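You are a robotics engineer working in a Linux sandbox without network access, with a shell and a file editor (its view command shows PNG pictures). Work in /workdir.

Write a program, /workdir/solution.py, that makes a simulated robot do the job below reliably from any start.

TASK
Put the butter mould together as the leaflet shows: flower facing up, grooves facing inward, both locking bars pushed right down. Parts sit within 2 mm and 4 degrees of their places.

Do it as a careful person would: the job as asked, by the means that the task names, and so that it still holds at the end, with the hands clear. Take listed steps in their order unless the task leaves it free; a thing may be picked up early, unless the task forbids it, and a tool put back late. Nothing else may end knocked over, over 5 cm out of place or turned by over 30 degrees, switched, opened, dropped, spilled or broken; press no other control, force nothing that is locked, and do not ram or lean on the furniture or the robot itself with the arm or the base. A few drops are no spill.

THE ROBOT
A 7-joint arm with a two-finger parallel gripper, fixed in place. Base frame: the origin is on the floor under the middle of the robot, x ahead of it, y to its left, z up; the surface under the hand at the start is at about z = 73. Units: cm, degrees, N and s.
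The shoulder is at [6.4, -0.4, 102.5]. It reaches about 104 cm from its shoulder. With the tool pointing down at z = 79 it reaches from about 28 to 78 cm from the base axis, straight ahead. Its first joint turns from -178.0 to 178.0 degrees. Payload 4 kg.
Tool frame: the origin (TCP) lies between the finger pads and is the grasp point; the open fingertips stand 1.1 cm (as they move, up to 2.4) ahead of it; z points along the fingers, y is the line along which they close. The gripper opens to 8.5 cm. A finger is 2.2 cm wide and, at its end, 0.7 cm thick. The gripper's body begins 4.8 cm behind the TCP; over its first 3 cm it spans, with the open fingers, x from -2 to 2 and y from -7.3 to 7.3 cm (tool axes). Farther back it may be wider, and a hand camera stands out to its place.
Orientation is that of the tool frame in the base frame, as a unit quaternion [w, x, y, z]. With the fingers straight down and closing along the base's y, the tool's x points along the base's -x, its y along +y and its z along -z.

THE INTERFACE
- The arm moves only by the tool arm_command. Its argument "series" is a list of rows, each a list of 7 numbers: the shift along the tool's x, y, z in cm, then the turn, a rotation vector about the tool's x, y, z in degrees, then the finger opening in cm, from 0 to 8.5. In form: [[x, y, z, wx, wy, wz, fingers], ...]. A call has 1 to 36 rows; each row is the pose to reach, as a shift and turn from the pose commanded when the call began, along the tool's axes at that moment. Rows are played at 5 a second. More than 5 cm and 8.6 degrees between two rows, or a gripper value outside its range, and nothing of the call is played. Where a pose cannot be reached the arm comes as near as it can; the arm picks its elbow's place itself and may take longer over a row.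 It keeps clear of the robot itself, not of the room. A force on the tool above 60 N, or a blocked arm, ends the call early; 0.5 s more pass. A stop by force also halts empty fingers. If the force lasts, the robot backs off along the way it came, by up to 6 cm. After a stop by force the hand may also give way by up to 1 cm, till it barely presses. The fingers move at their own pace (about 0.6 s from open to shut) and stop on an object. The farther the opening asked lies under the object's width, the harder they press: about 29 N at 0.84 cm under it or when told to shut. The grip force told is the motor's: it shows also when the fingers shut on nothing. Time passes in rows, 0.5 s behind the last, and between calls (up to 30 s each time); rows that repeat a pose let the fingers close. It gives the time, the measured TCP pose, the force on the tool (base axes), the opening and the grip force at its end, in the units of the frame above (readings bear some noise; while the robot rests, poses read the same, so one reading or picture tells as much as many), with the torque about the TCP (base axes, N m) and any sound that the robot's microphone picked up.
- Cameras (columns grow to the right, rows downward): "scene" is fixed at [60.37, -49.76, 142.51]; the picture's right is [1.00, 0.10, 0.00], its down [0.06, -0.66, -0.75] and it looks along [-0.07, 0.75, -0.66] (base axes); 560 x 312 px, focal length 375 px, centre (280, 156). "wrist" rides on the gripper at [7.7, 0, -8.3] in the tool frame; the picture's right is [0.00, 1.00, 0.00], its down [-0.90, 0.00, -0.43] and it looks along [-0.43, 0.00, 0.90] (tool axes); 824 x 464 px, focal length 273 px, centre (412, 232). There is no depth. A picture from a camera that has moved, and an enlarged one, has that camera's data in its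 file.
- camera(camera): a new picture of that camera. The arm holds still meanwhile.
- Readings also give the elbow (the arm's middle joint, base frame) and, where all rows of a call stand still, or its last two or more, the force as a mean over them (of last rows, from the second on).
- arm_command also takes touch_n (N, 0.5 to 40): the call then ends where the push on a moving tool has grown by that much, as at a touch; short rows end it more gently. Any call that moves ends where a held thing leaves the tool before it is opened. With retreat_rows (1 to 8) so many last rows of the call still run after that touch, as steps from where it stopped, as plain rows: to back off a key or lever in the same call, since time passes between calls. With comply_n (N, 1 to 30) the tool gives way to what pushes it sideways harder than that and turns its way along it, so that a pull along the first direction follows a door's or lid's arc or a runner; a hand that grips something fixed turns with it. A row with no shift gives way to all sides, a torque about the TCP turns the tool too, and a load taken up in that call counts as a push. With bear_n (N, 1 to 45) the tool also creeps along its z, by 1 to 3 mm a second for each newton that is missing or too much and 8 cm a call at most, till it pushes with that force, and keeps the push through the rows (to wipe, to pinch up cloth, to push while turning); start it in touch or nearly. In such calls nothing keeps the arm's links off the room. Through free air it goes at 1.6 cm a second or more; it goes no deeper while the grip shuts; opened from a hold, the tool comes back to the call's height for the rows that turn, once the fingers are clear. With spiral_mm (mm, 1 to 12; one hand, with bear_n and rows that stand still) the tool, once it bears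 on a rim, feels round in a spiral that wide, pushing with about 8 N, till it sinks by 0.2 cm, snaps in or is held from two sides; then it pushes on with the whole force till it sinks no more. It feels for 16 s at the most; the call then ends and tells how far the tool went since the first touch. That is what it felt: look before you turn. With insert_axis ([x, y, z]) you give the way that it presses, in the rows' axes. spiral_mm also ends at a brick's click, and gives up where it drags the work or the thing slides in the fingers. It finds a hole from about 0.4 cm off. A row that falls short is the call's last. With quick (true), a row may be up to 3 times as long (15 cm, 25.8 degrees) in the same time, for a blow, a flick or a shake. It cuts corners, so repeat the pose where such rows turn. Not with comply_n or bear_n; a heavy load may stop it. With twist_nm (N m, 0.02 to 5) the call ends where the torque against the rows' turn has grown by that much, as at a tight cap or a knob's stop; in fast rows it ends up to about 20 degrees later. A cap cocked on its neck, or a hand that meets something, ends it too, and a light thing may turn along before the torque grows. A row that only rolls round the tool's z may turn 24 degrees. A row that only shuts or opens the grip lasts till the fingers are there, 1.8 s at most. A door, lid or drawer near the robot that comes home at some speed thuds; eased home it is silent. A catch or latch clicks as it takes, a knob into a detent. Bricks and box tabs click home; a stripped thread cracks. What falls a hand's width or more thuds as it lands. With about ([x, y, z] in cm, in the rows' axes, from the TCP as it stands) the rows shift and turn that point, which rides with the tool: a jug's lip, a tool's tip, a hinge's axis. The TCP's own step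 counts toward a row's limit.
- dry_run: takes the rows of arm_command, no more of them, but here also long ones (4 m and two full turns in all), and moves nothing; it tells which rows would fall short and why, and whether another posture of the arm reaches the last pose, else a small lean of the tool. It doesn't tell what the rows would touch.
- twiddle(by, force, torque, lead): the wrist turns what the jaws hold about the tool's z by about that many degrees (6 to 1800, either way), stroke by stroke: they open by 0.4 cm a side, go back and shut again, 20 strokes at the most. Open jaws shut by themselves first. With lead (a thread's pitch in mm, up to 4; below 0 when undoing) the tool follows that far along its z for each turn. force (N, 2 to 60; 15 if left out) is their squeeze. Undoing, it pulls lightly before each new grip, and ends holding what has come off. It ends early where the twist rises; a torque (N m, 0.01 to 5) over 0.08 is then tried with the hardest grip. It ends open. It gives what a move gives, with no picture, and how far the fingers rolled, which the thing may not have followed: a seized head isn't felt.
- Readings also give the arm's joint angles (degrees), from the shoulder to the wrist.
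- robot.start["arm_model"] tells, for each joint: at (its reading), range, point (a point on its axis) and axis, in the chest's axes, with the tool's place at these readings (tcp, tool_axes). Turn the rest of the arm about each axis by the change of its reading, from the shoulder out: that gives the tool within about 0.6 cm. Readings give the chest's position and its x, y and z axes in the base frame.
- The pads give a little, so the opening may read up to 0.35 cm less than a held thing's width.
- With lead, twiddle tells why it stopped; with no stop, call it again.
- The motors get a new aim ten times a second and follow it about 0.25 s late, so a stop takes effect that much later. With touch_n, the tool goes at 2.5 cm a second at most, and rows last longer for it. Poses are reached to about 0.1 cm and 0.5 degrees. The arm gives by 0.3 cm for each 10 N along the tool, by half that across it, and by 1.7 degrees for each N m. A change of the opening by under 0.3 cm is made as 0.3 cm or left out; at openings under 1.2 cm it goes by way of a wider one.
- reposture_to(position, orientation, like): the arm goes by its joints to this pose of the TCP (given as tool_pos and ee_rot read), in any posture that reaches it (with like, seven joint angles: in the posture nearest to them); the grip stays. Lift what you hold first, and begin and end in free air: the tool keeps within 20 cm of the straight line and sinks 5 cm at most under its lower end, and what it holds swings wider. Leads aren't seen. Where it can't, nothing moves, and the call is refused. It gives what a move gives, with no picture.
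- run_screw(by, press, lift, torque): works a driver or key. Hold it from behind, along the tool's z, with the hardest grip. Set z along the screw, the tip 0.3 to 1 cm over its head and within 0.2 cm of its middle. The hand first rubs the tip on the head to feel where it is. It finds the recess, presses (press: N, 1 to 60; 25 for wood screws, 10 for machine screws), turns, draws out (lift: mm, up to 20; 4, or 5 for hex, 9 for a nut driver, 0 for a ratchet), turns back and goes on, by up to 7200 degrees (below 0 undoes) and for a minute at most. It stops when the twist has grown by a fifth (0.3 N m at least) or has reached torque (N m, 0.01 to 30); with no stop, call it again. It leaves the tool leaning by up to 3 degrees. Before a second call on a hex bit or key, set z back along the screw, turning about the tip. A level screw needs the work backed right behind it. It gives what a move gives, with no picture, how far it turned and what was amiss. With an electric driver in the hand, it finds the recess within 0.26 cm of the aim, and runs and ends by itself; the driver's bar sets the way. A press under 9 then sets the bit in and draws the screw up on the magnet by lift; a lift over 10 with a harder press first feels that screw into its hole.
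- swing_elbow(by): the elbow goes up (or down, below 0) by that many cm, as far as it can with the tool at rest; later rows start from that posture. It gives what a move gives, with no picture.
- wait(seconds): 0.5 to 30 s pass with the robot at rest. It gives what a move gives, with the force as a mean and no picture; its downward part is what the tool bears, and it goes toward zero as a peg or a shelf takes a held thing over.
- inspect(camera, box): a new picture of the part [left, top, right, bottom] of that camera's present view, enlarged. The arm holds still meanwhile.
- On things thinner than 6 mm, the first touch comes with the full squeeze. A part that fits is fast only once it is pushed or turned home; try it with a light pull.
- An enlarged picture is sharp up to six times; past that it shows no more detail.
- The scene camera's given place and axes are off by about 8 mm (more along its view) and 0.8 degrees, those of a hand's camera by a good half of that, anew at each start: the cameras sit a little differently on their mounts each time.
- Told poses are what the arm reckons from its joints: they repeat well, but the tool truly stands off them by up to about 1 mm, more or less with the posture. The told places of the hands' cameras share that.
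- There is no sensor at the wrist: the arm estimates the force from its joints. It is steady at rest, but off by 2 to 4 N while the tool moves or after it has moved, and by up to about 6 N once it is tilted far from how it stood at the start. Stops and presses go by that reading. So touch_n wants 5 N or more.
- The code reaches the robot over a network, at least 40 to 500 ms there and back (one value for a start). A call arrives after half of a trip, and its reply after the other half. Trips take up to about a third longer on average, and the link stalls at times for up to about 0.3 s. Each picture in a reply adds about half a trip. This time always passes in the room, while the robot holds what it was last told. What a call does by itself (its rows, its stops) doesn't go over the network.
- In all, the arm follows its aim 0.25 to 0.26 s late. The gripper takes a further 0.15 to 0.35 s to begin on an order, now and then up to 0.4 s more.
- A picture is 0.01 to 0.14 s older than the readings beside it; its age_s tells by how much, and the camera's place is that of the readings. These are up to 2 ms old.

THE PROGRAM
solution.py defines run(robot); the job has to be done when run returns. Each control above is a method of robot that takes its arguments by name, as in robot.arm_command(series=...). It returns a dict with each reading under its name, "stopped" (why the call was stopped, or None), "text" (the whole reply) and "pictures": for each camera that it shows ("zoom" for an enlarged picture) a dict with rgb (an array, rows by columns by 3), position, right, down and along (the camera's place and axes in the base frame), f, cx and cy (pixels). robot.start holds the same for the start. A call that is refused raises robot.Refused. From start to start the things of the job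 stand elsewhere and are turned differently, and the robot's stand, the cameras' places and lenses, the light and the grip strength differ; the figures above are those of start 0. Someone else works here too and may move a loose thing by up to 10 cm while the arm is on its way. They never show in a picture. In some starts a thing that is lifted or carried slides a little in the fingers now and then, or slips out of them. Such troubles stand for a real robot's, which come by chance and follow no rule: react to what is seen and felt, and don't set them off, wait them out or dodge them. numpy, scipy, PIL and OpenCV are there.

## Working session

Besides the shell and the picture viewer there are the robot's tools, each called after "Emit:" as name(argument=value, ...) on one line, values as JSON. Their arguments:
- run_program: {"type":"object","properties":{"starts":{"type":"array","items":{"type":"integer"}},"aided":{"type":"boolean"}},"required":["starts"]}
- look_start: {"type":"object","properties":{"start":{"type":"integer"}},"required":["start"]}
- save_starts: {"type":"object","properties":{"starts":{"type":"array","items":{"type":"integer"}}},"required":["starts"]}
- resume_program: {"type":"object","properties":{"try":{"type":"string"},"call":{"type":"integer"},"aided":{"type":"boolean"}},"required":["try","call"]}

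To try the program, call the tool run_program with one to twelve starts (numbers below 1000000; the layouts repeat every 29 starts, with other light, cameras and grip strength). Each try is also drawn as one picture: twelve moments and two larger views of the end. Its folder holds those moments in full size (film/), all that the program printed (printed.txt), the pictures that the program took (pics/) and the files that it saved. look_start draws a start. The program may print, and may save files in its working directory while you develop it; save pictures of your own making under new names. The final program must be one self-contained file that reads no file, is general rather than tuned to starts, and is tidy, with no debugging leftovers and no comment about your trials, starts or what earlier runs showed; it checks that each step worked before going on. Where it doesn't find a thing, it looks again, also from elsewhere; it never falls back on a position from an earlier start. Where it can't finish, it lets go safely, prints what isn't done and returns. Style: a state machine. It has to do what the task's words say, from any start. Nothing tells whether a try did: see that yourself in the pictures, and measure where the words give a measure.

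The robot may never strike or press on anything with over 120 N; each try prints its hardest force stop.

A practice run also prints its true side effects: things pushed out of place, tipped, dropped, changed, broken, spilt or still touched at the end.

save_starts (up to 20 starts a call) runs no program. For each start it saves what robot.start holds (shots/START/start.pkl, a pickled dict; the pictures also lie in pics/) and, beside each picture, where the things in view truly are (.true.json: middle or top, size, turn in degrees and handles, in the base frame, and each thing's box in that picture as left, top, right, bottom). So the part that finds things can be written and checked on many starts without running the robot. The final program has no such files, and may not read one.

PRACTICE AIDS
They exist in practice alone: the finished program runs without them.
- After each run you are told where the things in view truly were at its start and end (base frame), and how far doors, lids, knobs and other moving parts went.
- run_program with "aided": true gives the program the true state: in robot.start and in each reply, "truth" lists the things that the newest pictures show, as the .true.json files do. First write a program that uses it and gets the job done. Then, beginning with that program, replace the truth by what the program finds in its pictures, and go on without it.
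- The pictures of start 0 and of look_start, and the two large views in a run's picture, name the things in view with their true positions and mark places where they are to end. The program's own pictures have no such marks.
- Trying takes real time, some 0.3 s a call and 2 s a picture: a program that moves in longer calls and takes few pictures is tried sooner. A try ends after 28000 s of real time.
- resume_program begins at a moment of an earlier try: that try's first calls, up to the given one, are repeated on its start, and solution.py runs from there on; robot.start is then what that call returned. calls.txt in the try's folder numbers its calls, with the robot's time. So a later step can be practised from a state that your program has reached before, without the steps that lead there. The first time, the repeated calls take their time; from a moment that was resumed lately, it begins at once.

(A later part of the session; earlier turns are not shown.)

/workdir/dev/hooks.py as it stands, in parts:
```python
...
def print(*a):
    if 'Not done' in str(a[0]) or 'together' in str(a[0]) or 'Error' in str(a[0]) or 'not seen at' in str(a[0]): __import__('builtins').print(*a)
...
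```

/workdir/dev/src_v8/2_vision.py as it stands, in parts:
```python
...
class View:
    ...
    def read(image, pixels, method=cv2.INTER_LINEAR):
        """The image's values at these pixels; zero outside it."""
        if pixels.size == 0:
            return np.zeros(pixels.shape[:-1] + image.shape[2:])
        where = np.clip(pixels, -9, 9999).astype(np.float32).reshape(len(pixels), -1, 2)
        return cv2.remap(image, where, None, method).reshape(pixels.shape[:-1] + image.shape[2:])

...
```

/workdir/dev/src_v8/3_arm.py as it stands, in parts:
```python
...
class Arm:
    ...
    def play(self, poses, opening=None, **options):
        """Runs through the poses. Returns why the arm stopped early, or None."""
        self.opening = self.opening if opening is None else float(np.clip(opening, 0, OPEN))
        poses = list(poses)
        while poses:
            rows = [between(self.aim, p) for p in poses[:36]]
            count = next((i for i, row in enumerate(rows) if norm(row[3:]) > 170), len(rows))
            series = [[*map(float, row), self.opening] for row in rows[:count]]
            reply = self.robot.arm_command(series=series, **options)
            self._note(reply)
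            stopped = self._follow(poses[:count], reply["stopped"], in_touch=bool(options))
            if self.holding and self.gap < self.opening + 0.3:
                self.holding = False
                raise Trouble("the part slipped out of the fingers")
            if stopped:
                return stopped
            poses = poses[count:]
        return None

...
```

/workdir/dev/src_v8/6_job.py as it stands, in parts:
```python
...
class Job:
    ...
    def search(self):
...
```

```bash
cd /workdir && grep -n "^!" -B2 runs/029_start71/trace.txt | grep "#" | sed 's/arm_command //; s/  */ /g' | cut -c1-210; python - <<'E'
import re
T=open('/workdir/runs/029_start71/texts.txt').read().split('\n#')
for x in T:
    if x.startswith('192 '): print(x[:900])
    elif re.search(r'\b60 N|above|blocked',x): print(x[:4],[l[:260] for l in x.split('\n') if re.search(r'stop|tool_pos|joint angles',l)])
E
```

```text
69- #192 n=35 [ 10.03 49.63 14.72 1.84 -47.58 -134.61 5. ] -> [65.99, 28.45, 89.63] F [-1.9, -2.1, -2.7] gap 6.19 t 465.4 
157- #259 n=14 [ 2.31 -3.54 -30.14 -10.46 2.43 4.72 8.5 ] -> [85.07, 15.87, 78.49] F [-0.7, 0.3, -1.8] gap 8.48 t 624.8 
163- #261 n=12 [ 0.44 -4.05 -23.43 -10.07 2.51 3.94 8.5 ] -> [84.54, 16.38, 84.85] F [-0.9, -2.0, -1.5] gap 8.48 t 627.2 
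163  ['tool_pos: [50.68, 50.95, 76.78]', 'joint angles: [58.4, 58.4, 4.7, 68.1, 18.7, 43.5, -8.8]', 'stops so far: 1, the hardest at 60 N', 'stopped in row 3: the force on the tool passed its limit at 60 N (the readings are from after the stop); the commanded pose is now the measured one']
164  ['tool_pos: [50.6, 51.04, 79.65]', 'joint angles: [58.2, 56.0, 4.1, 67.3, 18.4, 46.6, -7.6]', 'stops so far: 1, the hardest at 60 N']
165  ['tool_pos: [38.21, 55.17, 106.3]', 'joint angles: [68.8, 42.1, 0.8, 44.7, 18.1, 86.4, -1.2]', 'stops so far: 1, the hardest at 60 N']
167  ['tool_pos: [37.73, 40.91, 103.86]', 'joint angles: [52.6, 9.3, -1.4, 108.0, 6.6, 29.4, -5.2]', 'stops so far: 1, the hardest at 60 N']
169  ['tool_pos: [51.45, 41.77, 105.92]', 'joint angles: [31.3, 35.1, -2.8, 59.3, -18.7, 75.7, 4.2]', 'stops so far: 1, the hardest at 60 N']
171  ['tool_pos: [47.67, 50.85, 105.8]', 'joint angles: [50.2, 47.8, 1.4, 31.5, -2.6, 93.9, 0.7]', 'stops so far: 1, the hardest at 60 N']
173  ['tool_pos: [50.83, 51.1, 79.48]', 'joint angles: [68.0, 58.2, 25.8, 67.0, -7.2, 46.1, -81.6]', 'stops so far: 1, the hardest at 60 N']
174  ['tool_pos: [50.82, 51.15, 77.94]', 'joint angles: [68.0, 59.5, 25.6, 67.3, -7.4, 44.6, -81.8]', 'stops so far: 1, the hardest at 60 N']
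175  ['tool_pos: [50.85, 51.22, 76.72]', 'joint angles: [67.9, 60.6, 25.5, 67.3, -7.6, 43.5, -82.0]', 'stops so far: 1, the hardest at 60 N', "stopped in row 8: the force on the tool changed by as much as was asked; the commanded pose now lies on the row's line, as far along as the tool got"]
176  ['tool_pos: [50.58, 55.19, 76.56]', 'joint angles: [68.8, 64.6, 25.9, 57.8, -7.9, 49.2, -84.7]', 'stops so far: 1, the hardest at 60 N']
177  ['tool_pos: [50.5, 55.14, 78.68]', 'joint angles: [68.8, 62.9, 26.0, 57.2, -7.6, 51.7, -84.3]', 'stops so far: 1, the hardest at 60 N']
178  ['tool_pos: [40.78, 57.55, 106.16]', 'joint angles: [69.6, 48.7, 9.0, 32.2, 11.6, 91.0, 3.2]', 'stops so far: 1, the hardest at 60 N']
180  ['tool_pos: [40.4, 43.57, 103.85]', 'joint angles: [57.6, 13.7, 5.6, 102.3, 2.2, 30.3, -1.1]', 'stops so far: 1, the hardest at 60 N']
182  ['tool_pos: [54.22, 44.38, 105.85]', 'joint angles: [34.6, 41.4, 3.5, 47.9, -22.8, 81.2, 4.3]', 'stops so far: 1, the hardest at 60 N']
184  ['tool_pos: [49.43, 52.29, 105.49]', 'joint angles: [51.5, 49.4, 8.2, 29.3, -8.3, 92.1, 1.9]', 'stops so far: 1, the hardest at 60 N']
186  ['tool_pos: [49.21, 53.81, 78.58]', 'joint angles: [87.0, 60.6, 40.3, 95.5, -1.3, -1.8, -49.8]', 'stops so far: 1, the hardest at 60 N']
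187  ['tool_pos: [49.23, 53.81, 78.61]', 'joint angles: [71.7, 54.8, 14.0, 94.9, -78.0, -19.1, 39.7]', 'stops so far: 1, the hardest at 60 N']
189  ['tool_pos: [49.18, 53.99, 75.1]', 'joint angles: [71.0, 59.0, 12.3, 93.7, -71.6, -21.4, 32.7]', 'stops so far: 1, the hardest at 60 N']
190  ['tool_pos: [49.18, 53.99, 75.13]', 'joint angles: [71.0, 59.0, 12.3, 93.8, -71.5, -21.4, 32.7]', 'stops so far: 1, the hardest at 60 N']
191  ['tool_pos: [49.15, 53.95, 84.04]', 'joint angles: [71.4, 48.7, 12.9, 94.4, -94.8, -20.0, 59.6]', 'stops so far: 1, the hardest at 60 N']
192 clock: 465.4
tool_pos: [65.99, 28.45, 89.63]
ee_rot: [0.276, 0.644, 0.682, 0.21]
contact_force: [-1.9, -2.1, -2.7]
wrist_torque: [-0.25, -0.36, 0.38]
finger_gap: 6.19
grasp_force: 41.3
joint angles: [14.4, 47.3, -39.2, 91.5, -93.7, -52.5, 175.4]
elbow: [35.9, 7.0, 131.29]
out of reach, approached as far as the arm can: row 17 (row 17: joint 7 at its end (1 is at the shoulder); short by 0.7 cm and 2.0 degrees)
joints allow a turn about the tool's z of: [360.0, 0.0]
chest position: [-0.0, 0.01, 102.47]
chest axes: [[1.0, 0.0, 0.0], [0.0, 1.0, 0.0], [0.0, 0.0, 1.0]]
stops so far: 1, the hardest at 60 N
193  ['tool_pos: [66.05, 28.37, 87.51]', 'joint angles: [15.4, 49.0, -37.3, 92.7, -90.5, -51.3, 171.4]', 'stops so far: 1, the hardest at 60 N', "stopped in row 7: the force on the tool changed by as much as was asked; the commanded pose now lies on the row's line, as far along as the tool got"]
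194  ['tool_pos: [65.95, 28.44, 87.52]', 'joint angles: [15.5, 49.0, -37.3, 92.7, -90.6, -51.3, 171.4]', 'stops so far: 1, the hardest at 60 N']
195  ['tool_pos: [61.15, 27.88, 93.3]', 'joint angles: [14.9, 39.9, -40.8, 98.4, -97.3, -53.9, 173.2]', 'stops so far: 1, the hardest at 60 N']
196  ['tool_pos: [56.26, 32.63, 105.5]', 'joint angles: [19.1, 36.0, -46.1, 70.2, -130.4, -77.2, 155.3]', 'stops so far: 1, the hardest at 60 N']
197  ['tool_pos: [56.26, 32.64, 105.5]', 'joint angles: [31.9, 30.6, -19.8, 70.9, -146.5, -69.4, 164.4]', 'stops so far: 1, the hardest at 60 N']
199  ['tool_pos: [55.47, 19.49, 104.01]', 'joint angles: [-27.1, 20.4, -57.1, 102.8, -159.2, -34.0, 160.1]', 'stops so far: 1, the hardest at 60 N']
200  ['tool_pos: [55.47, 19.5, 104.0]', 'joint angles: [-25.9, 19.8, -55.2, 102.8, -161.1, -33.7, 161.8]', 'stops so far: 1, the hardest at 60 N']
202  ['tool_pos: [68.84, 19.38, 106.33]', 'joint angles: [-3.3, 55.0, -58.7, 31.8, -148.3, -95.1, 163.4]', 'stops so far: 1, the hardest at 60 N']
204  ['tool_pos: [65.14, 29.65, 105.8]', 'joint angles: [17.5, 53.6, -51.5, 30.4, -133.4, -98.7, 167.9]', 'stops so far: 1, the hardest at 60 N']
206  ['tool_pos: [71.84, 21.73, 81.13]', 'joint angles: [-6.2, 72.2, -54.4, 46.9, -146.3, -69.2, 154.2]', 'stops so far: 1, the hardest at 60 N']
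207  ['tool_pos: [71.86, 21.72, 81.2]', 'joint angles: [0.5, 65.7, -27.3, 47.4, -174.4, -65.4, 166.4]', 'stops so far: 1, the hardest at 60 N']
208  ['tool_pos: [71.85, 21.69, 79.11]', 'joint angles: [-0.9, 68.0, -31.4, 48.2, -169.7, -63.4, 164.4]', 'stops so far: 1, the hardest at 60 N']
209  ['tool_pos: [71.92, 21.68, 77.64]', 'joint angles: [-4.6, 72.3, -45.3, 48.3, -154.2, -63.9, 157.8]', 'stops so far: 1, the hardest at 60 N', "stopped in row 9: the force on the tool changed by as much as was asked; the commanded pose now lies on the row's line, as far along as the tool got"]
210  ['tool_pos: [73.29, 22.85, 76.35]', 'joint angles: [-1.7, 75.9, -45.4, 40.7, -153.9, -67.4, 159.3]', 'stops so far: 2, the hardest at 60 N', 'stopped in row 6: the force on the tool passed its limit at 60 N (the readings are from after the stop); the commanded pose is now the measured one']
211  ['tool_pos: [73.37, 22.83, 81.18]', 'joint angles: [-2.7, 74.4, -53.9, 38.6, -146.8, -73.5, 156.0]', 'stops so far: 2, the hardest at 60 N']
212  ['tool_pos: [64.5, 28.88, 105.23]', 'joint angles: [13.7, 42.4, -48.5, 61.6, -124.7, -78.0, 156.1]', 'stops so far: 2, the hardest at 60 N']
213  ['tool_pos: [64.47, 28.92, 105.19]', 'joint angles: [28.4, 35.8, -14.0, 62.2, -148.9, -68.2, 167.5]', 'stops so far: 2, the hardest at 60 N']
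215  ['tool_pos: [63.9, 15.78, 104.19]', 'joint angles: [-24.0, 29.6, -52.5, 89.6, -154.1, -40.4, 157.4]', 'stops so far: 2, the hardest at 60 N']
216  ['tool_pos: [63.91, 15.79, 104.15]', 'joint angles: [-18.1, 26.3, -41.6, 89.8, -164.8, -38.4, 165.7]', 'stops so far: 2, the hardest at 60 N']
218  ['tool_pos: [73.89, 15.17, 105.67]', 'joint angles: [-4.7, 55.8, -50.6, 27.9, -152.8, -90.5, 167.1]', 'stops so far: 2, the hardest at 60 N']
220  ['tool_pos: [70.99, 25.14, 105.26]', 'joint angles: [13.4, 53.9, -46.8, 30.1, -134.7, -92.0, 168.9]', 'stops so far: 2, the hardest at 60 N']
222  ['tool_pos: [73.7, 22.62, 79.26]', 'joint angles: [-3.7, 76.4, -56.5, 39.8, -143.4, -71.4, 155.7]', 'stops so far: 2, the hardest at 60 N']
223  ['tool_pos: [73.68, 22.67, 79.31]', 'joint angles: [2.8, 70.1, -25.8, 40.1, -175.3, -67.8, 167.4]', 'stops so far: 2, the hardest at 60 N']
224  ['tool_pos: [73.67, 22.62, 77.73]', 'joint angles: [1.9, 71.6, -28.6, 40.7, -172.1, -66.3, 166.1]', 'stops so far: 2, the hardest at 60 N']
225  ['tool_pos: [73.71, 22.59, 76.36]', 'joint angles: [-1.6, 75.7, -43.7, 40.4, -155.7, -66.8, 160.2]', 'stops so far: 2, the hardest at 60 N', "stopped in row 9: the force on the tool changed by as much as was asked; the commanded pose now lies on the row's line, as far along as the tool got"]
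226  ['tool_pos: [76.36, 24.39, 76.33]', 'joint angles: [3.8, 80.7, -44.1, 25.0, -155.5, -74.4, 162.8]', 'stops so far: 2, the hardest at 60 N']
227  ['tool_pos: [76.31, 24.48, 78.34]', 'joint angles: [3.5, 80.5, -51.3, 23.7, -148.5, -77.4, 160.9]', 'stops so far: 2, the hardest at 60 N']
228  ['tool_pos: [64.22, 29.61, 105.33]', 'joint angles: [15.7, 42.0, -46.0, 60.8, -126.1, -78.0, 157.2]', 'stops so far: 2, the hardest at 60 N']
229  ['tool_pos: [64.19, 29.65, 105.26]', 'joint angles: [28.6, 36.2, -15.4, 61.6, -147.8, -69.0, 167.2]', 'stops so far: 2, the hardest at 60 N']
231  ['tool_pos: [63.71, 16.34, 104.17]', 'joint angles: [-24.6, 30.6, -54.8, 89.3, -152.1, -41.3, 156.3]', 'stops so far: 2, the hardest at 60 N']
232  ['tool_pos: [63.68, 16.37, 104.14]', 'joint angles: [-17.1, 26.2, -40.9, 89.7, -165.8, -38.7, 166.9]', 'stops so far: 2, the hardest at 60 N']
234  ['tool_pos: [73.63, 15.65, 105.69]', 'joint angles: [-5.4, 55.7, -53.6, 29.7, -150.3, -89.6, 165.8]', 'stops so far: 2, the hardest at 60 N']
236  ['tool_pos: [70.76, 25.71, 105.33]', 'joint angles: [13.7, 54.6, -49.5, 29.2, -132.2, -93.1, 168.7]', 'stops so far: 2, the hardest at 60 N']
238  ['tool_pos: [75.44, 25.26, 79.21]', 'joint angles: [8.4, 65.9, -38.4, 57.6, -125.5, -53.6, 128.5]', 'stops so far: 2, the hardest at 60 N']
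239  ['tool_pos: [75.44, 25.28, 79.25]', 'joint angles: [18.5, 60.8, -11.2, 58.3, -155.5, -44.9, 142.5]', 'stops so far: 2, the hardest at 60 N']
240  ['tool_pos: [75.44, 25.25, 77.72]', 'joint angles: [17.7, 62.2, -13.0, 58.6, -152.6, -43.9, 140.6]', 'stops so far: 2, the hardest at 60 N']
241  ['tool_pos: [75.46, 25.24, 76.58]', 'joint angles: [16.3, 63.6, -16.5, 58.7, -147.7, -43.8, 137.8]', 'stops so far: 2, the hardest at 60 N', "stopped in row 9: the force on the tool changed by as much as was asked; the commanded pose now lies on the row's line, as far along as the tool got"]
242  ['tool_pos: [77.53, 22.66, 76.6]', 'joint angles: [13.4, 64.8, -17.7, 56.5, -146.8, -44.1, 140.7]', 'stops so far: 2, the hardest at 60 N']
243  ['tool_pos: [77.34, 22.61, 78.62]', 'joint angles: [13.0, 63.3, -19.1, 55.9, -146.7, -46.8, 141.3]', 'stops so far: 2, the hardest at 60 N']
244  ['tool_pos: [65.63, 27.31, 105.22]', 'joint angles: [21.3, 37.3, -25.3, 61.9, -141.0, -70.0, 163.2]', 'stops so far: 2, the hardest at 60 N']
246  ['tool_pos: [65.2, 14.26, 104.22]', 'joint angles: [-27.7, 33.5, -58.4, 87.1, -147.9, -43.6, 153.3]', 'stops so far: 2, the hardest at 60 N']
247  ['tool_pos: [65.2, 14.28, 104.14]', 'joint angles: [-18.8, 27.6, -40.7, 87.5, -165.9, -39.8, 166.8]', 'stops so far: 2, the hardest at 60 N']
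249  ['tool_pos: [74.34, 13.63, 105.61]', 'joint angles: [-7.0, 54.8, -50.1, 30.9, -153.5, -87.8, 167.1]', 'stops so far: 2, the hardest at 60 N']
251  ['tool_pos: [72.03, 23.77, 105.28]', 'joint angles: [12.9, 54.6, -46.1, 28.2, -134.5, -92.4, 169.7]', 'stops so far: 2, the hardest at 60 N']
253  ['tool_pos: [77.36, 22.52, 79.21]', 'joint angles: [5.8, 67.2, -39.9, 55.0, -125.2, -54.6, 162.7]', 'stops so far: 2, the hardest at 60 N']
254  ['tool_pos: [77.4, 22.6, 79.24]', 'joint angles: [15.0, 62.2, -13.4, 55.5, -154.3, -46.3, 175.6]', 'stops so far: 2, the hardest at 60 N']
255  ['tool_pos: [77.34, 22.52, 77.67]', 'joint angles: [13.8, 63.7, -16.4, 56.1, -149.9, -45.4, 173.0]', 'stops so far: 2, the hardest at 60 N']
256  ['tool_pos: [77.33, 22.57, 76.6]', 'joint angles: [10.2, 66.3, -26.3, 55.8, -137.9, -47.5, 166.9]', 'stops so far: 2, the hardest at 60 N', "stopped in row 8: the force on the tool changed by as much as was asked; the commanded pose now lies on the row's line, as far along as the tool got"]
257  ['tool_pos: [85.28, 15.86, 76.56]', 'joint angles: [1.3, 82.0, -62.8, 32.3, -106.3, -65.6, 176.6]', 'stops so far: 2, the hardest at 60 N']
258  ['tool_pos: [85.14, 16.21, 76.56]', 'joint angles: [0.5, 85.4, -77.6, 32.3, -91.9, -70.3, 175.6]', 'stops so far: 2, the hardest at 60 N']
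259  ['tool_pos: [85.07, 15.87, 78.49]', 'joint angles: [0.1, 85.7, -85.4, 32.8, -84.7, -74.2, 175.2]', 'stops so far: 2, the hardest at 60 N']
260  ['tool_pos: [84.58, 16.52, 83.54]', 'joint angles: [1.1, 82.5, -89.4, 31.8, -83.0, -79.1, 175.4]', 'stops so far: 2, the hardest at 60 N']
261  ['tool_pos: [84.54, 16.38, 84.85]', 'joint angles: [1.2, 81.5, -89.6, 31.2, -83.5, -80.0, 175.9]', 'stops so far: 2, the hardest at 60 N']
262  ['tool_pos: [84.26, 16.62, 86.87]', 'joint angles: [1.3, 79.9, -89.8, 31.3, -84.1, -81.1, 175.3]', 'stops so far: 2, the hardest at 60 N']
263  ['tool_pos: [74.89, 20.4, 104.91]', 'joint angles: [2.9, 62.2, -87.0, 47.4, -86.2, -95.4, 156.0]', 'stops so far: 2, the hardest at 60 N']
264  ['tool_pos: [74.93, 20.45, 104.88]', 'joint angles: [15.0, 45.3, -24.7, 48.3, -139.9, -71.6, 166.7]', 'stops so far: 2, the hardest at 60 N']
266  ['tool_pos: [74.62, 7.18, 104.32]', 'joint angles: [-26.2, 45.0, -57.7, 66.9, -144.1, -54.7, 155.6]', 'stops so far: 2, the hardest at 60 N']
267  ['tool_pos: [74.63, 7.31, 104.26]', 'joint angles: [-16.4, 37.7, -32.4, 67.5, -169.2, -49.6, 170.4]', 'stops so far: 2, the hardest at 60 N']
269  ['tool_pos: [79.73, 6.74, 105.06]', 'joint angles: [-10.0, 55.2, -41.5, 29.4, -158.0, -80.3, 169.8]', 'stops so far: 2, the hardest at 60 N']
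271  ['tool_pos: [78.43, 16.47, 104.71]', 'joint angles: [6.9, 54.7, -41.0, 30.0, -135.8, -83.0, 169.6]', 'stops so far: 2, the hardest at 60 N']
273  ['tool_pos: [84.97, 16.63, 79.22]', 'joint angles: [5.6, 74.9, -37.0, 32.1, -134.4, -61.0, 152.5]', 'stops so far: 2, the hardest at 60 N']
274  ['tool_pos: [84.97, 16.66, 77.74]', 'joint angles: [5.5, 75.9, -36.9, 32.6, -133.8, -59.7, 151.9]', 'stops so far: 2, the hardest at 60 N']
275  ['tool_pos: [85.07, 16.67, 76.59]', 'joint angles: [5.6, 77.0, -37.0, 32.4, -133.3, -58.9, 151.7]', 'stops so far: 2, the hardest at 60 N', "stopped in row 8: the force on the tool changed by as much as was asked; the commanded pose now lies on the row's line, as far along as the tool got"]
276  ['tool_pos: [87.72, 14.69, 76.53]', 'joint angles: [7.2, 82.5, -39.1, 17.2, -134.5, -64.9, 160.3]', 'stops so far: 2, the hardest at 60 N']
277  ['tool_pos: [87.06, 14.65, 78.64]', 'joint angles: [6.2, 79.6, -39.5, 20.7, -134.0, -65.6, 159.1]', 'stops so far: 2, the hardest at 60 N']
278  ['tool_pos: [75.67, 20.33, 104.95]', 'joint angles: [10.7, 49.0, -39.5, 45.4, -127.5, -76.6, 162.7]', 'stops so far: 2, the hardest at 60 N']
280  ['tool_pos: [75.42, 7.19, 104.32]', 'joint angles: [-24.9, 45.4, -56.1, 65.2, -145.0, -54.8, 156.9]', 'stops so far: 2, the hardest at 60 N']
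281  ['tool_pos: [75.41, 7.24, 104.35]', 'joint angles: [-15.5, 38.5, -31.4, 65.7, -169.5, -50.2, 171.1]', 'stops so far: 2, the hardest at 60 N']
283  ['tool_pos: [80.05, 6.64, 104.92]', 'joint angles: [-9.2, 54.8, -36.0, 29.2, -163.4, -79.5, 171.4]', 'stops so far: 2, the hardest at 60 N']
285  ['tool_pos: [78.78, 16.33, 104.66]', 'joint angles: [7.0, 54.5, -39.1, 30.0, -137.5, -82.0, 169.8]', 'stops so far: 2, the hardest at 60 N']
287  ['tool_pos: [86.91, 14.6, 79.16]', 'joint angles: [6.3, 78.4, -36.1, 21.9, -137.5, -65.0, 159.1]', 'stops so far: 2, the hardest at 60 N']
288  ['tool_pos: [87.43, 14.75, 77.65]', 'joint angles: [7.2, 80.9, -36.4, 18.2, -137.3, -65.4, 160.4]', 'stops so far: 2, the hardest at 60 N']
289  ['tool_pos: [87.51, 14.8, 76.56]', 'joint angles: [7.3, 82.0, -36.7, 17.9, -136.9, -64.8, 160.4]', 'stops so far: 2, the hardest at 60 N', "stopped in row 8: the force on the tool changed by as much as was asked; the commanded pose now lies on the row's line, as far along as the tool got"]
290  ['tool_pos: [88.52, 11.63, 76.56]', 'joint angles: [5.1, 82.7, -37.7, 16.3, -136.7, -64.6, 163.3]', 'stops so far: 2, the hardest at 60 N']
291  ['tool_pos: [87.84, 11.74, 78.51]', 'joint angles: [4.4, 80.1, -38.2, 19.1, -136.4, -65.7, 162.5]', 'stops so far: 2, the hardest at 60 N']
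292  ['tool_pos: [76.12, 17.58, 104.81]', 'joint angles: [8.0, 47.6, -38.1, 48.4, -129.0, -74.0, 162.1]', 'stops so far: 2, the hardest at 60 N']
294  ['tool_pos: [76.02, 4.41, 104.39]', 'joint angles: [-27.4, 47.1, -58.3, 63.0, -143.9, -57.1, 156.7]', 'stops so far: 2, the hardest at 60 N']
295  ['tool_pos: [76.03, 4.44, 104.37]', 'joint angles: [-17.0, 39.2, -29.8, 63.5, -172.0, -51.9, 172.6]', 'stops so far: 2, the hardest at 60 N']
297  ['tool_pos: [80.28, 4.24, 104.86]', 'joint angles: [-10.5, 54.3, -34.5, 29.7, -164.0, -79.0, 171.8]', 'stops so far: 2, the hardest at 60 N']
299  ['tool_pos: [79.31, 13.87, 104.64]', 'joint angles: [5.4, 53.9, -37.2, 31.0, -138.6, -81.0, 170.0]', 'stops so far: 2, the hardest at 60 N']
301  ['tool_pos: [87.58, 11.84, 79.16]', 'joint angles: [4.3, 78.5, -35.3, 21.4, -139.3, -64.7, 161.9]', 'stops so far: 2, the hardest at 60 N']
302  ['tool_pos: [88.02, 11.87, 77.65]', 'joint angles: [5.0, 80.8, -35.5, 18.4, -139.1, -64.8, 162.9]', 'stops so far: 2, the hardest at 60 N']
303  ['tool_pos: [88.07, 11.94, 76.57]', 'joint angles: [4.9, 81.7, -35.8, 18.4, -138.6, -64.0, 162.8]', 'stops so far: 2, the hardest at 60 N', "stopped in row 8: the force on the tool changed by as much as was asked; the commanded pose now lies on the row's line, as far along as the tool got"]
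304  ['tool_pos: [86.87, 9.61, 76.56]', 'joint angles: [0.0, 77.0, -35.5, 31.9, -137.0, -57.0, 158.6]', 'stops so far: 2, the hardest at 60 N']
305  ['tool_pos: [86.56, 9.59, 78.42]', 'joint angles: [0.1, 75.9, -36.5, 30.9, -137.0, -60.0, 159.4]', 'stops so far: 2, the hardest at 60 N']
306  ['tool_pos: [74.46, 15.5, 104.9]', 'joint angles: [5.5, 43.7, -36.0, 55.1, -131.8, -70.9, 160.6]', 'stops so far: 2, the hardest at 60 N']
308  ['tool_pos: [74.19, 2.36, 104.43]', 'joint angles: [-31.7, 45.5, -60.4, 67.4, -143.4, -55.9, 155.1]', 'stops so far: 2, the hardest at 60 N']
309  ['tool_pos: [74.19, 2.4, 104.43]', 'joint angles: [-21.1, 37.2, -32.3, 67.9, -171.1, -50.6, 171.6]', 'stops so far: 2, the hardest at 60 N']
311  ['tool_pos: [79.26, 2.3, 104.96]', 'joint angles: [-13.4, 54.4, -39.5, 30.4, -160.0, -80.8, 170.5]', 'stops so far: 2, the hardest at 60 N']
313  ['tool_pos: [78.55, 12.17, 104.83]', 'joint angles: [4.5, 54.5, -39.1, 28.9, -137.2, -85.0, 170.5]', 'stops so far: 2, the hardest at 60 N']
315  ['tool_pos: [86.45, 9.5, 79.11]', 'joint angles: [0.0, 75.6, -37.5, 30.3, -136.2, -61.4, 159.3]', 'stops so far: 2, the hardest at 60 N']
316  ['tool_pos: [86.52, 9.53, 77.62]', 'joint angles: [0.0, 76.7, -37.5, 30.6, -135.7, -60.1, 158.9]', 'stops so far: 2, the hardest at 60 N']
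317  ['tool_pos: [86.51, 9.55, 76.56]', 'joint angles: [-0.2, 77.3, -37.5, 31.6, -135.1, -58.6, 158.2]', 'stops so far: 2, the hardest at 60 N', "stopped in row 8: the force on the tool changed by as much as was asked; the commanded pose now lies on the row's line, as far along as the tool got"]
318  ['tool_pos: [88.54, 12.05, 76.55]', 'joint angles: [5.7, 83.2, -38.7, 15.1, -135.6, -65.3, 163.2]', 'stops so far: 2, the hardest at 60 N']
319  ['tool_pos: [87.88, 12.06, 78.56]', 'joint angles: [4.7, 80.3, -39.2, 18.7, -135.2, -65.9, 161.9]', 'stops so far: 2, the hardest at 60 N']
```

```bash
cd /workdir; ls; wc -l src/*; cat dev/build.sh; cat src/3_arm.py
```

```text
dev
pics
runs
shots
solution.py
src
start0
   269 src/1_geometry.py
   397 src/2_vision.py
   237 src/3_arm.py
   323 src/4_table.py
   331 src/5_plan.py
   415 src/6_job.py
  1972 total
cd /workdir; cat src/*.py "$@" > solution.py; python -c "import ast;ast.parse(open('solution.py').read())"


# ----------------------------------------------------------------------------
# The arm: reach, paths and pictures
# ----------------------------------------------------------------------------

DOWN = pose(turn=(180, 0, 0))
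OPEN = 8.5
ROLL_LIMIT = 195


class Trouble(Exception):
    """A step could not be done as planned."""


def tool_pose(position, azimuth, lean=(0, 0, 0)):
    """Fingers down with the camera toward the azimuth, then leant by a level rotation vector."""
    return pose(position, lean) @ pose(turn=(0, 0, azimuth)) @ DOWN


def lean_and_azimuth(tool):
    lean = turn_onto([0, 0, -1], tool[:3, 2])
    return lean, bearing((pose(turn=-lean) @ tool)[:3, 0])


def withdrawn(tool, distance):
    """The tool moved upward in the plane of its pads."""
    up = np.array([0, 0, 1]) - tool[2, 1] * tool[:3, 1]
    return pose(distance * up / norm(up)) @ tool


def steep(tool):
    """Whether the fingers point downward enough for work on the table."""
    return tool[2, 2] < -0.48 and abs(tool[2, 1]) < 0.72


class Arm:
    """Moves the tool, keeps the newest readings and takes pictures."""

    def __init__(self, robot):
        self.robot, self.opening, self.holding = robot, OPEN, False
        self._note(robot.start)
        self.aim = self.tool
        model = robot.start["arm_model"]
        joints = np.array(model["point"]) + robot.start["chest position"]
        self.shoulder = np.r_[joints[0, :2], joints[1, 2]]
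        self.upper_arm, self.forearm = norm(joints[3] - joints[1]), norm(joints[5] - joints[3])
        self.hand_length = norm(np.array(model["tcp"]) - model["point"][5])
        self.camera = Camera("wrist", robot.start["pictures"]["wrist"], self.tool)
        self.scene = Camera("scene", robot.start["pictures"]["scene"])

    def _note(self, reply):
        w, x, y, z = reply["ee_rot"]
        self.tool = pose(reply["tool_pos"], Rotation.from_quat([x, y, z, w]).as_rotvec(degrees=True))
        self.force, self.gap = np.array(reply["contact_force"]), reply["finger_gap"]
        self.first_joint, *_, self.last_joint = reply["joint angles"]
        self.told_elbow = np.array(reply["elbow"])

    # Reach

    def wrist(self, tool):
        return tool[:3, 3] - self.hand_length * tool[:3, 2]

    def elbow(self, tool):
        """Where the elbow is when it is up."""
        line = self.wrist(tool) - self.shoulder
        length = norm(line)
        along = (length ** 2 + self.upper_arm ** 2 - self.forearm ** 2) / (2 * length)
        up = np.cross(np.cross(line, [0, 0, 1]), line)
        height = np.sqrt(max(self.upper_arm ** 2 - along ** 2, 0))
        return self.shoulder + along * line / length + height * up / norm(up)

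    def links(self, tool):
        """Points along the middle of the upper arm and the forearm."""
        elbow = self.elbow(tool)
        return np.r_[np.linspace(self.shoulder, elbow, 12), np.linspace(elbow, self.wrist(tool), 10)]

    def reaches(self, tool, spare=0.0):
        line = self.wrist(tool) - self.shoulder
        bend = norm(turn_onto(self.wrist(tool) - self.elbow(tool), tool[:3, 2]))
        return (norm(line) < self.upper_arm + self.forearm - 0.7 - spare
                and norm(line[:2]) > 23 + 3 * spare and bend < 114 - spare)

    def nearby(self, point):
        """Level shifts toward and away from the shoulder, the shortest first."""
        inward = (self.shoulder - point) * [1, 1, 0]
        return [side * distance * inward / norm(inward) for distance in np.arange(0, 30, 0.5) for side in SIDES]

    def in_reach(self, tool):
        """The pose, moved level as far as needed to reach it."""
        moved = (pose(shift) @ tool for shift in self.nearby(self.wrist(tool)))
        return next((p for p in moved if self.reaches(p, 0.3)), tool)

    def outward(self, point):
        return bearing(point - self.shoulder)

    def roll(self, tool):
        """About the last joint's angle at this pose: 0 with the camera on the side away from the robot."""
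        return wrap(lean_and_azimuth(tool)[1] - self.outward(self.wrist(tool)))

    # Paths

    def trace(self, waypoints, stride=2.5):
        """Closely spaced poses from the aim through the waypoints, turning as the last joint allows."""
        poses, roll = [], self.last_joint + wrap(self.roll(self.tool) - self.last_joint)
        for a, b in zip([self.aim, *waypoints], waypoints):
            (lean_a, azimuth_a), (lean_b, azimuth_b) = lean_and_azimuth(a), lean_and_azimuth(b)
            new_roll = roll + wrap(self.roll(b) - roll)
            if abs(new_roll) > max(ROLL_LIMIT, abs(roll) + 12):
                new_roll -= 360 * np.sign(new_roll)
            turn = new_roll - roll + wrap(self.outward(self.wrist(b)) - self.outward(self.wrist(a)))
            turn += wrap(azimuth_b - azimuth_a - turn)
            shift, lean = b[:3, 3] - a[:3, 3], lean_b - lean_a
            count = int(np.ceil(max(norm(shift) / stride, (abs(turn) + norm(lean)) / 7.5, 0.1)))
            poses += [tool_pose(a[:3, 3] + t * shift, azimuth_a + t * turn, lean_a + t * lean)
                      for t in np.arange(1, count + 1) / count]
            roll = new_roll
        return poses

    def play(self, poses, opening=None, **options):
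        """Runs through the poses. Returns why the arm stopped early, or None."""
        self.opening = self.opening if opening is None else float(np.clip(opening, 0, OPEN))
        poses = list(poses)
        while poses:
            rows = [between(self.aim, p) for p in poses[:36]]
            count = next((i for i, row in enumerate(rows) if norm(row[3:]) > 170), len(rows))
            series = [[*map(float, row), self.opening] for row in rows[:count]]
            reply = self.robot.arm_command(series=series, **options)
            self._note(reply)
            stopped = self._follow(poses[:count], reply["stopped"], in_touch=bool(options))
            if self.holding and self.gap < self.opening + 0.3:
                self.holding = False
                raise Trouble("the part slipped out of the fingers")
            if stopped:
                return stopped
            poses = poses[count:]
        return None

    def _follow(self, poses, stopped, in_touch):
        """Keeps the aim at the pose that the robot takes as commanded, from which the next rows count."""
        miss = between(poses[-1], self.tool)
        if stopped and "row's line" in stopped:
            path = [np.linspace(a, b, 20) for a, b in zip([self.aim, *poses], poses)]
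            self.aim = min(np.concatenate(path), key=lambda p: norm(p[:3, 3] - self.tool[:3, 3]))
            self.aim = pose(*as_vector(self.aim).reshape(2, 3))
        elif stopped or norm(miss[:3]) > 2 or norm(miss[3:]) > 4:
            self.aim, stopped = self.tool, stopped or "fell short"
        else:
            share = 0 if in_touch else 1 if norm(miss[:3]) > 0.12 else 0.4
            self.aim = poses[-1] @ pose(*(share * miss).reshape(2, 3))
        return stopped

    def move(self, *waypoints, stride=2.5, **options):
        poses = self.trace(waypoints, stride)
        return self.play(poses + poses[-1:] * 2, **options)

    def keep_elbow_up(self):
        """The elbow wanders sideways over many moves; this brings it back to where the plans have it."""
        wanted = self.elbow(self.tool)
        if norm(wanted - self.told_elbow) > 10:
            self._note(self.robot.swing_elbow(by=float(max(wanted[2] - self.told_elbow[2], 0) + 2)))
            self.aim = self.tool

    @property
    def twisted(self):
        """Whether the first joint points far from the tool, so that it would soon run into its end."""
        return abs(wrap(self.first_joint - self.outward(self.wrist(self.tool)))) > 60

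    def untwist(self):
        """Goes by the joints into the plain posture, with the elbow up and the fingers down."""
        outward, roll = float(self.outward(self.aim[:3, 3])), float(np.clip(self.last_joint, -110, 110))
        goal = self.in_reach(tool_pose(self.aim[:3, 3], outward + roll))
        orientation = np.roll(Rotation.from_matrix(goal[:3, :3]).as_quat(), 1)
        self._note(self.robot.reposture_to(position=goal[:3, 3].tolist(), orientation=orientation.tolist(),
                                           like=[outward, 25, 0, 75, 0, 80, roll]))
        self.aim = self.tool

    def rise_to(self, height):
        self.move(self.in_reach(raised(self.aim, max(height - self.aim[2, 3], 0))))

    def set_fingers(self, opening):
        self.play([self.aim] * 6, opening)

    def feel_in(self):
        """Lets a part that bears on the rim of its joint feel its way in."""
        self.play([self.aim], bear_n=10, spiral_mm=2.5, insert_axis=(-self.aim[2, :3]).tolist())
        self.aim = self.tool

    def rub(self, shift):
        """Moves by this shift while bearing down, so that what is under the fingertips comes along."""
        self.move(pose(shift) @ self.aim, stride=0.5, bear_n=8)
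        self.aim = self.tool

    def true_up(self, target):
        """Gives the tool the target's turn. Small turns come out rough, so it goes by way of a larger one."""
        for _ in range(5):
            if norm(between(target, self.tool)[3:]) < 0.26:
                break
            self.play([target @ pose(turn=(0.6, 0.6, 0.6))] * 2 + [target] * 3)

    def unturned(self, target, point):
        """The pose that puts this point of the tool frame where the target has it, without any turn."""
        result = self.aim.copy()
        result[:3, 3] = apply(target, point) - self.tool[:3, :3] @ point
        return result

    # Pictures

    def vantage(self, target, eye, roll):
        """A pose within reach, with the camera near the eye, that has the target well clear of the fingers."""
        sight = np.array([-np.sin(np.radians(14)), 0, np.cos(np.radians(14))])
        for shift in self.nearby(eye):
            azimuth = self.outward(eye) + roll
            lean = turn_onto(apply(tool_pose((0, 0, 0), azimuth), sight), target - eye - shift)
            tool = tool_pose(eye + shift, azimuth, lean) @ pose(-self.camera.mount[:3, 3])
            if self.reaches(tool, 1.5):
                return tool
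        raise Trouble("no place to look from is within reach")

    def _view(self, camera, points, carrier):
        reply = self.robot.inspect(camera=camera.name, box=camera.window(points, carrier))
        return View(reply["pictures"]["zoom"], camera)

    def snap(self, points=None):
        """A view of the hand camera; with points, enlarged so that they fill it."""
        view = self._view(self.camera, points, self.tool)
        view.mask_fingers(self.gap)
        return view

    def snap_scene(self, points=None):
        """The same for the fixed camera."""
        view = self._view(self.scene, points, np.eye(4))
        ball = 6.5 * np.array([p / norm(p) for p in box_skin(box(2, 2, -1, 1), 1.0)])
        joints = [self.shoulder, self.told_elbow, self.wrist(self.tool)]
        view.mask([apply(self.tool, corners(b)) for b in (*finger_boxes(self.gap), *HAND_BOXES)]
                  + [np.r_[a + ball, b + ball] for a, b in zip(joints, joints[1:])])
        return view
```

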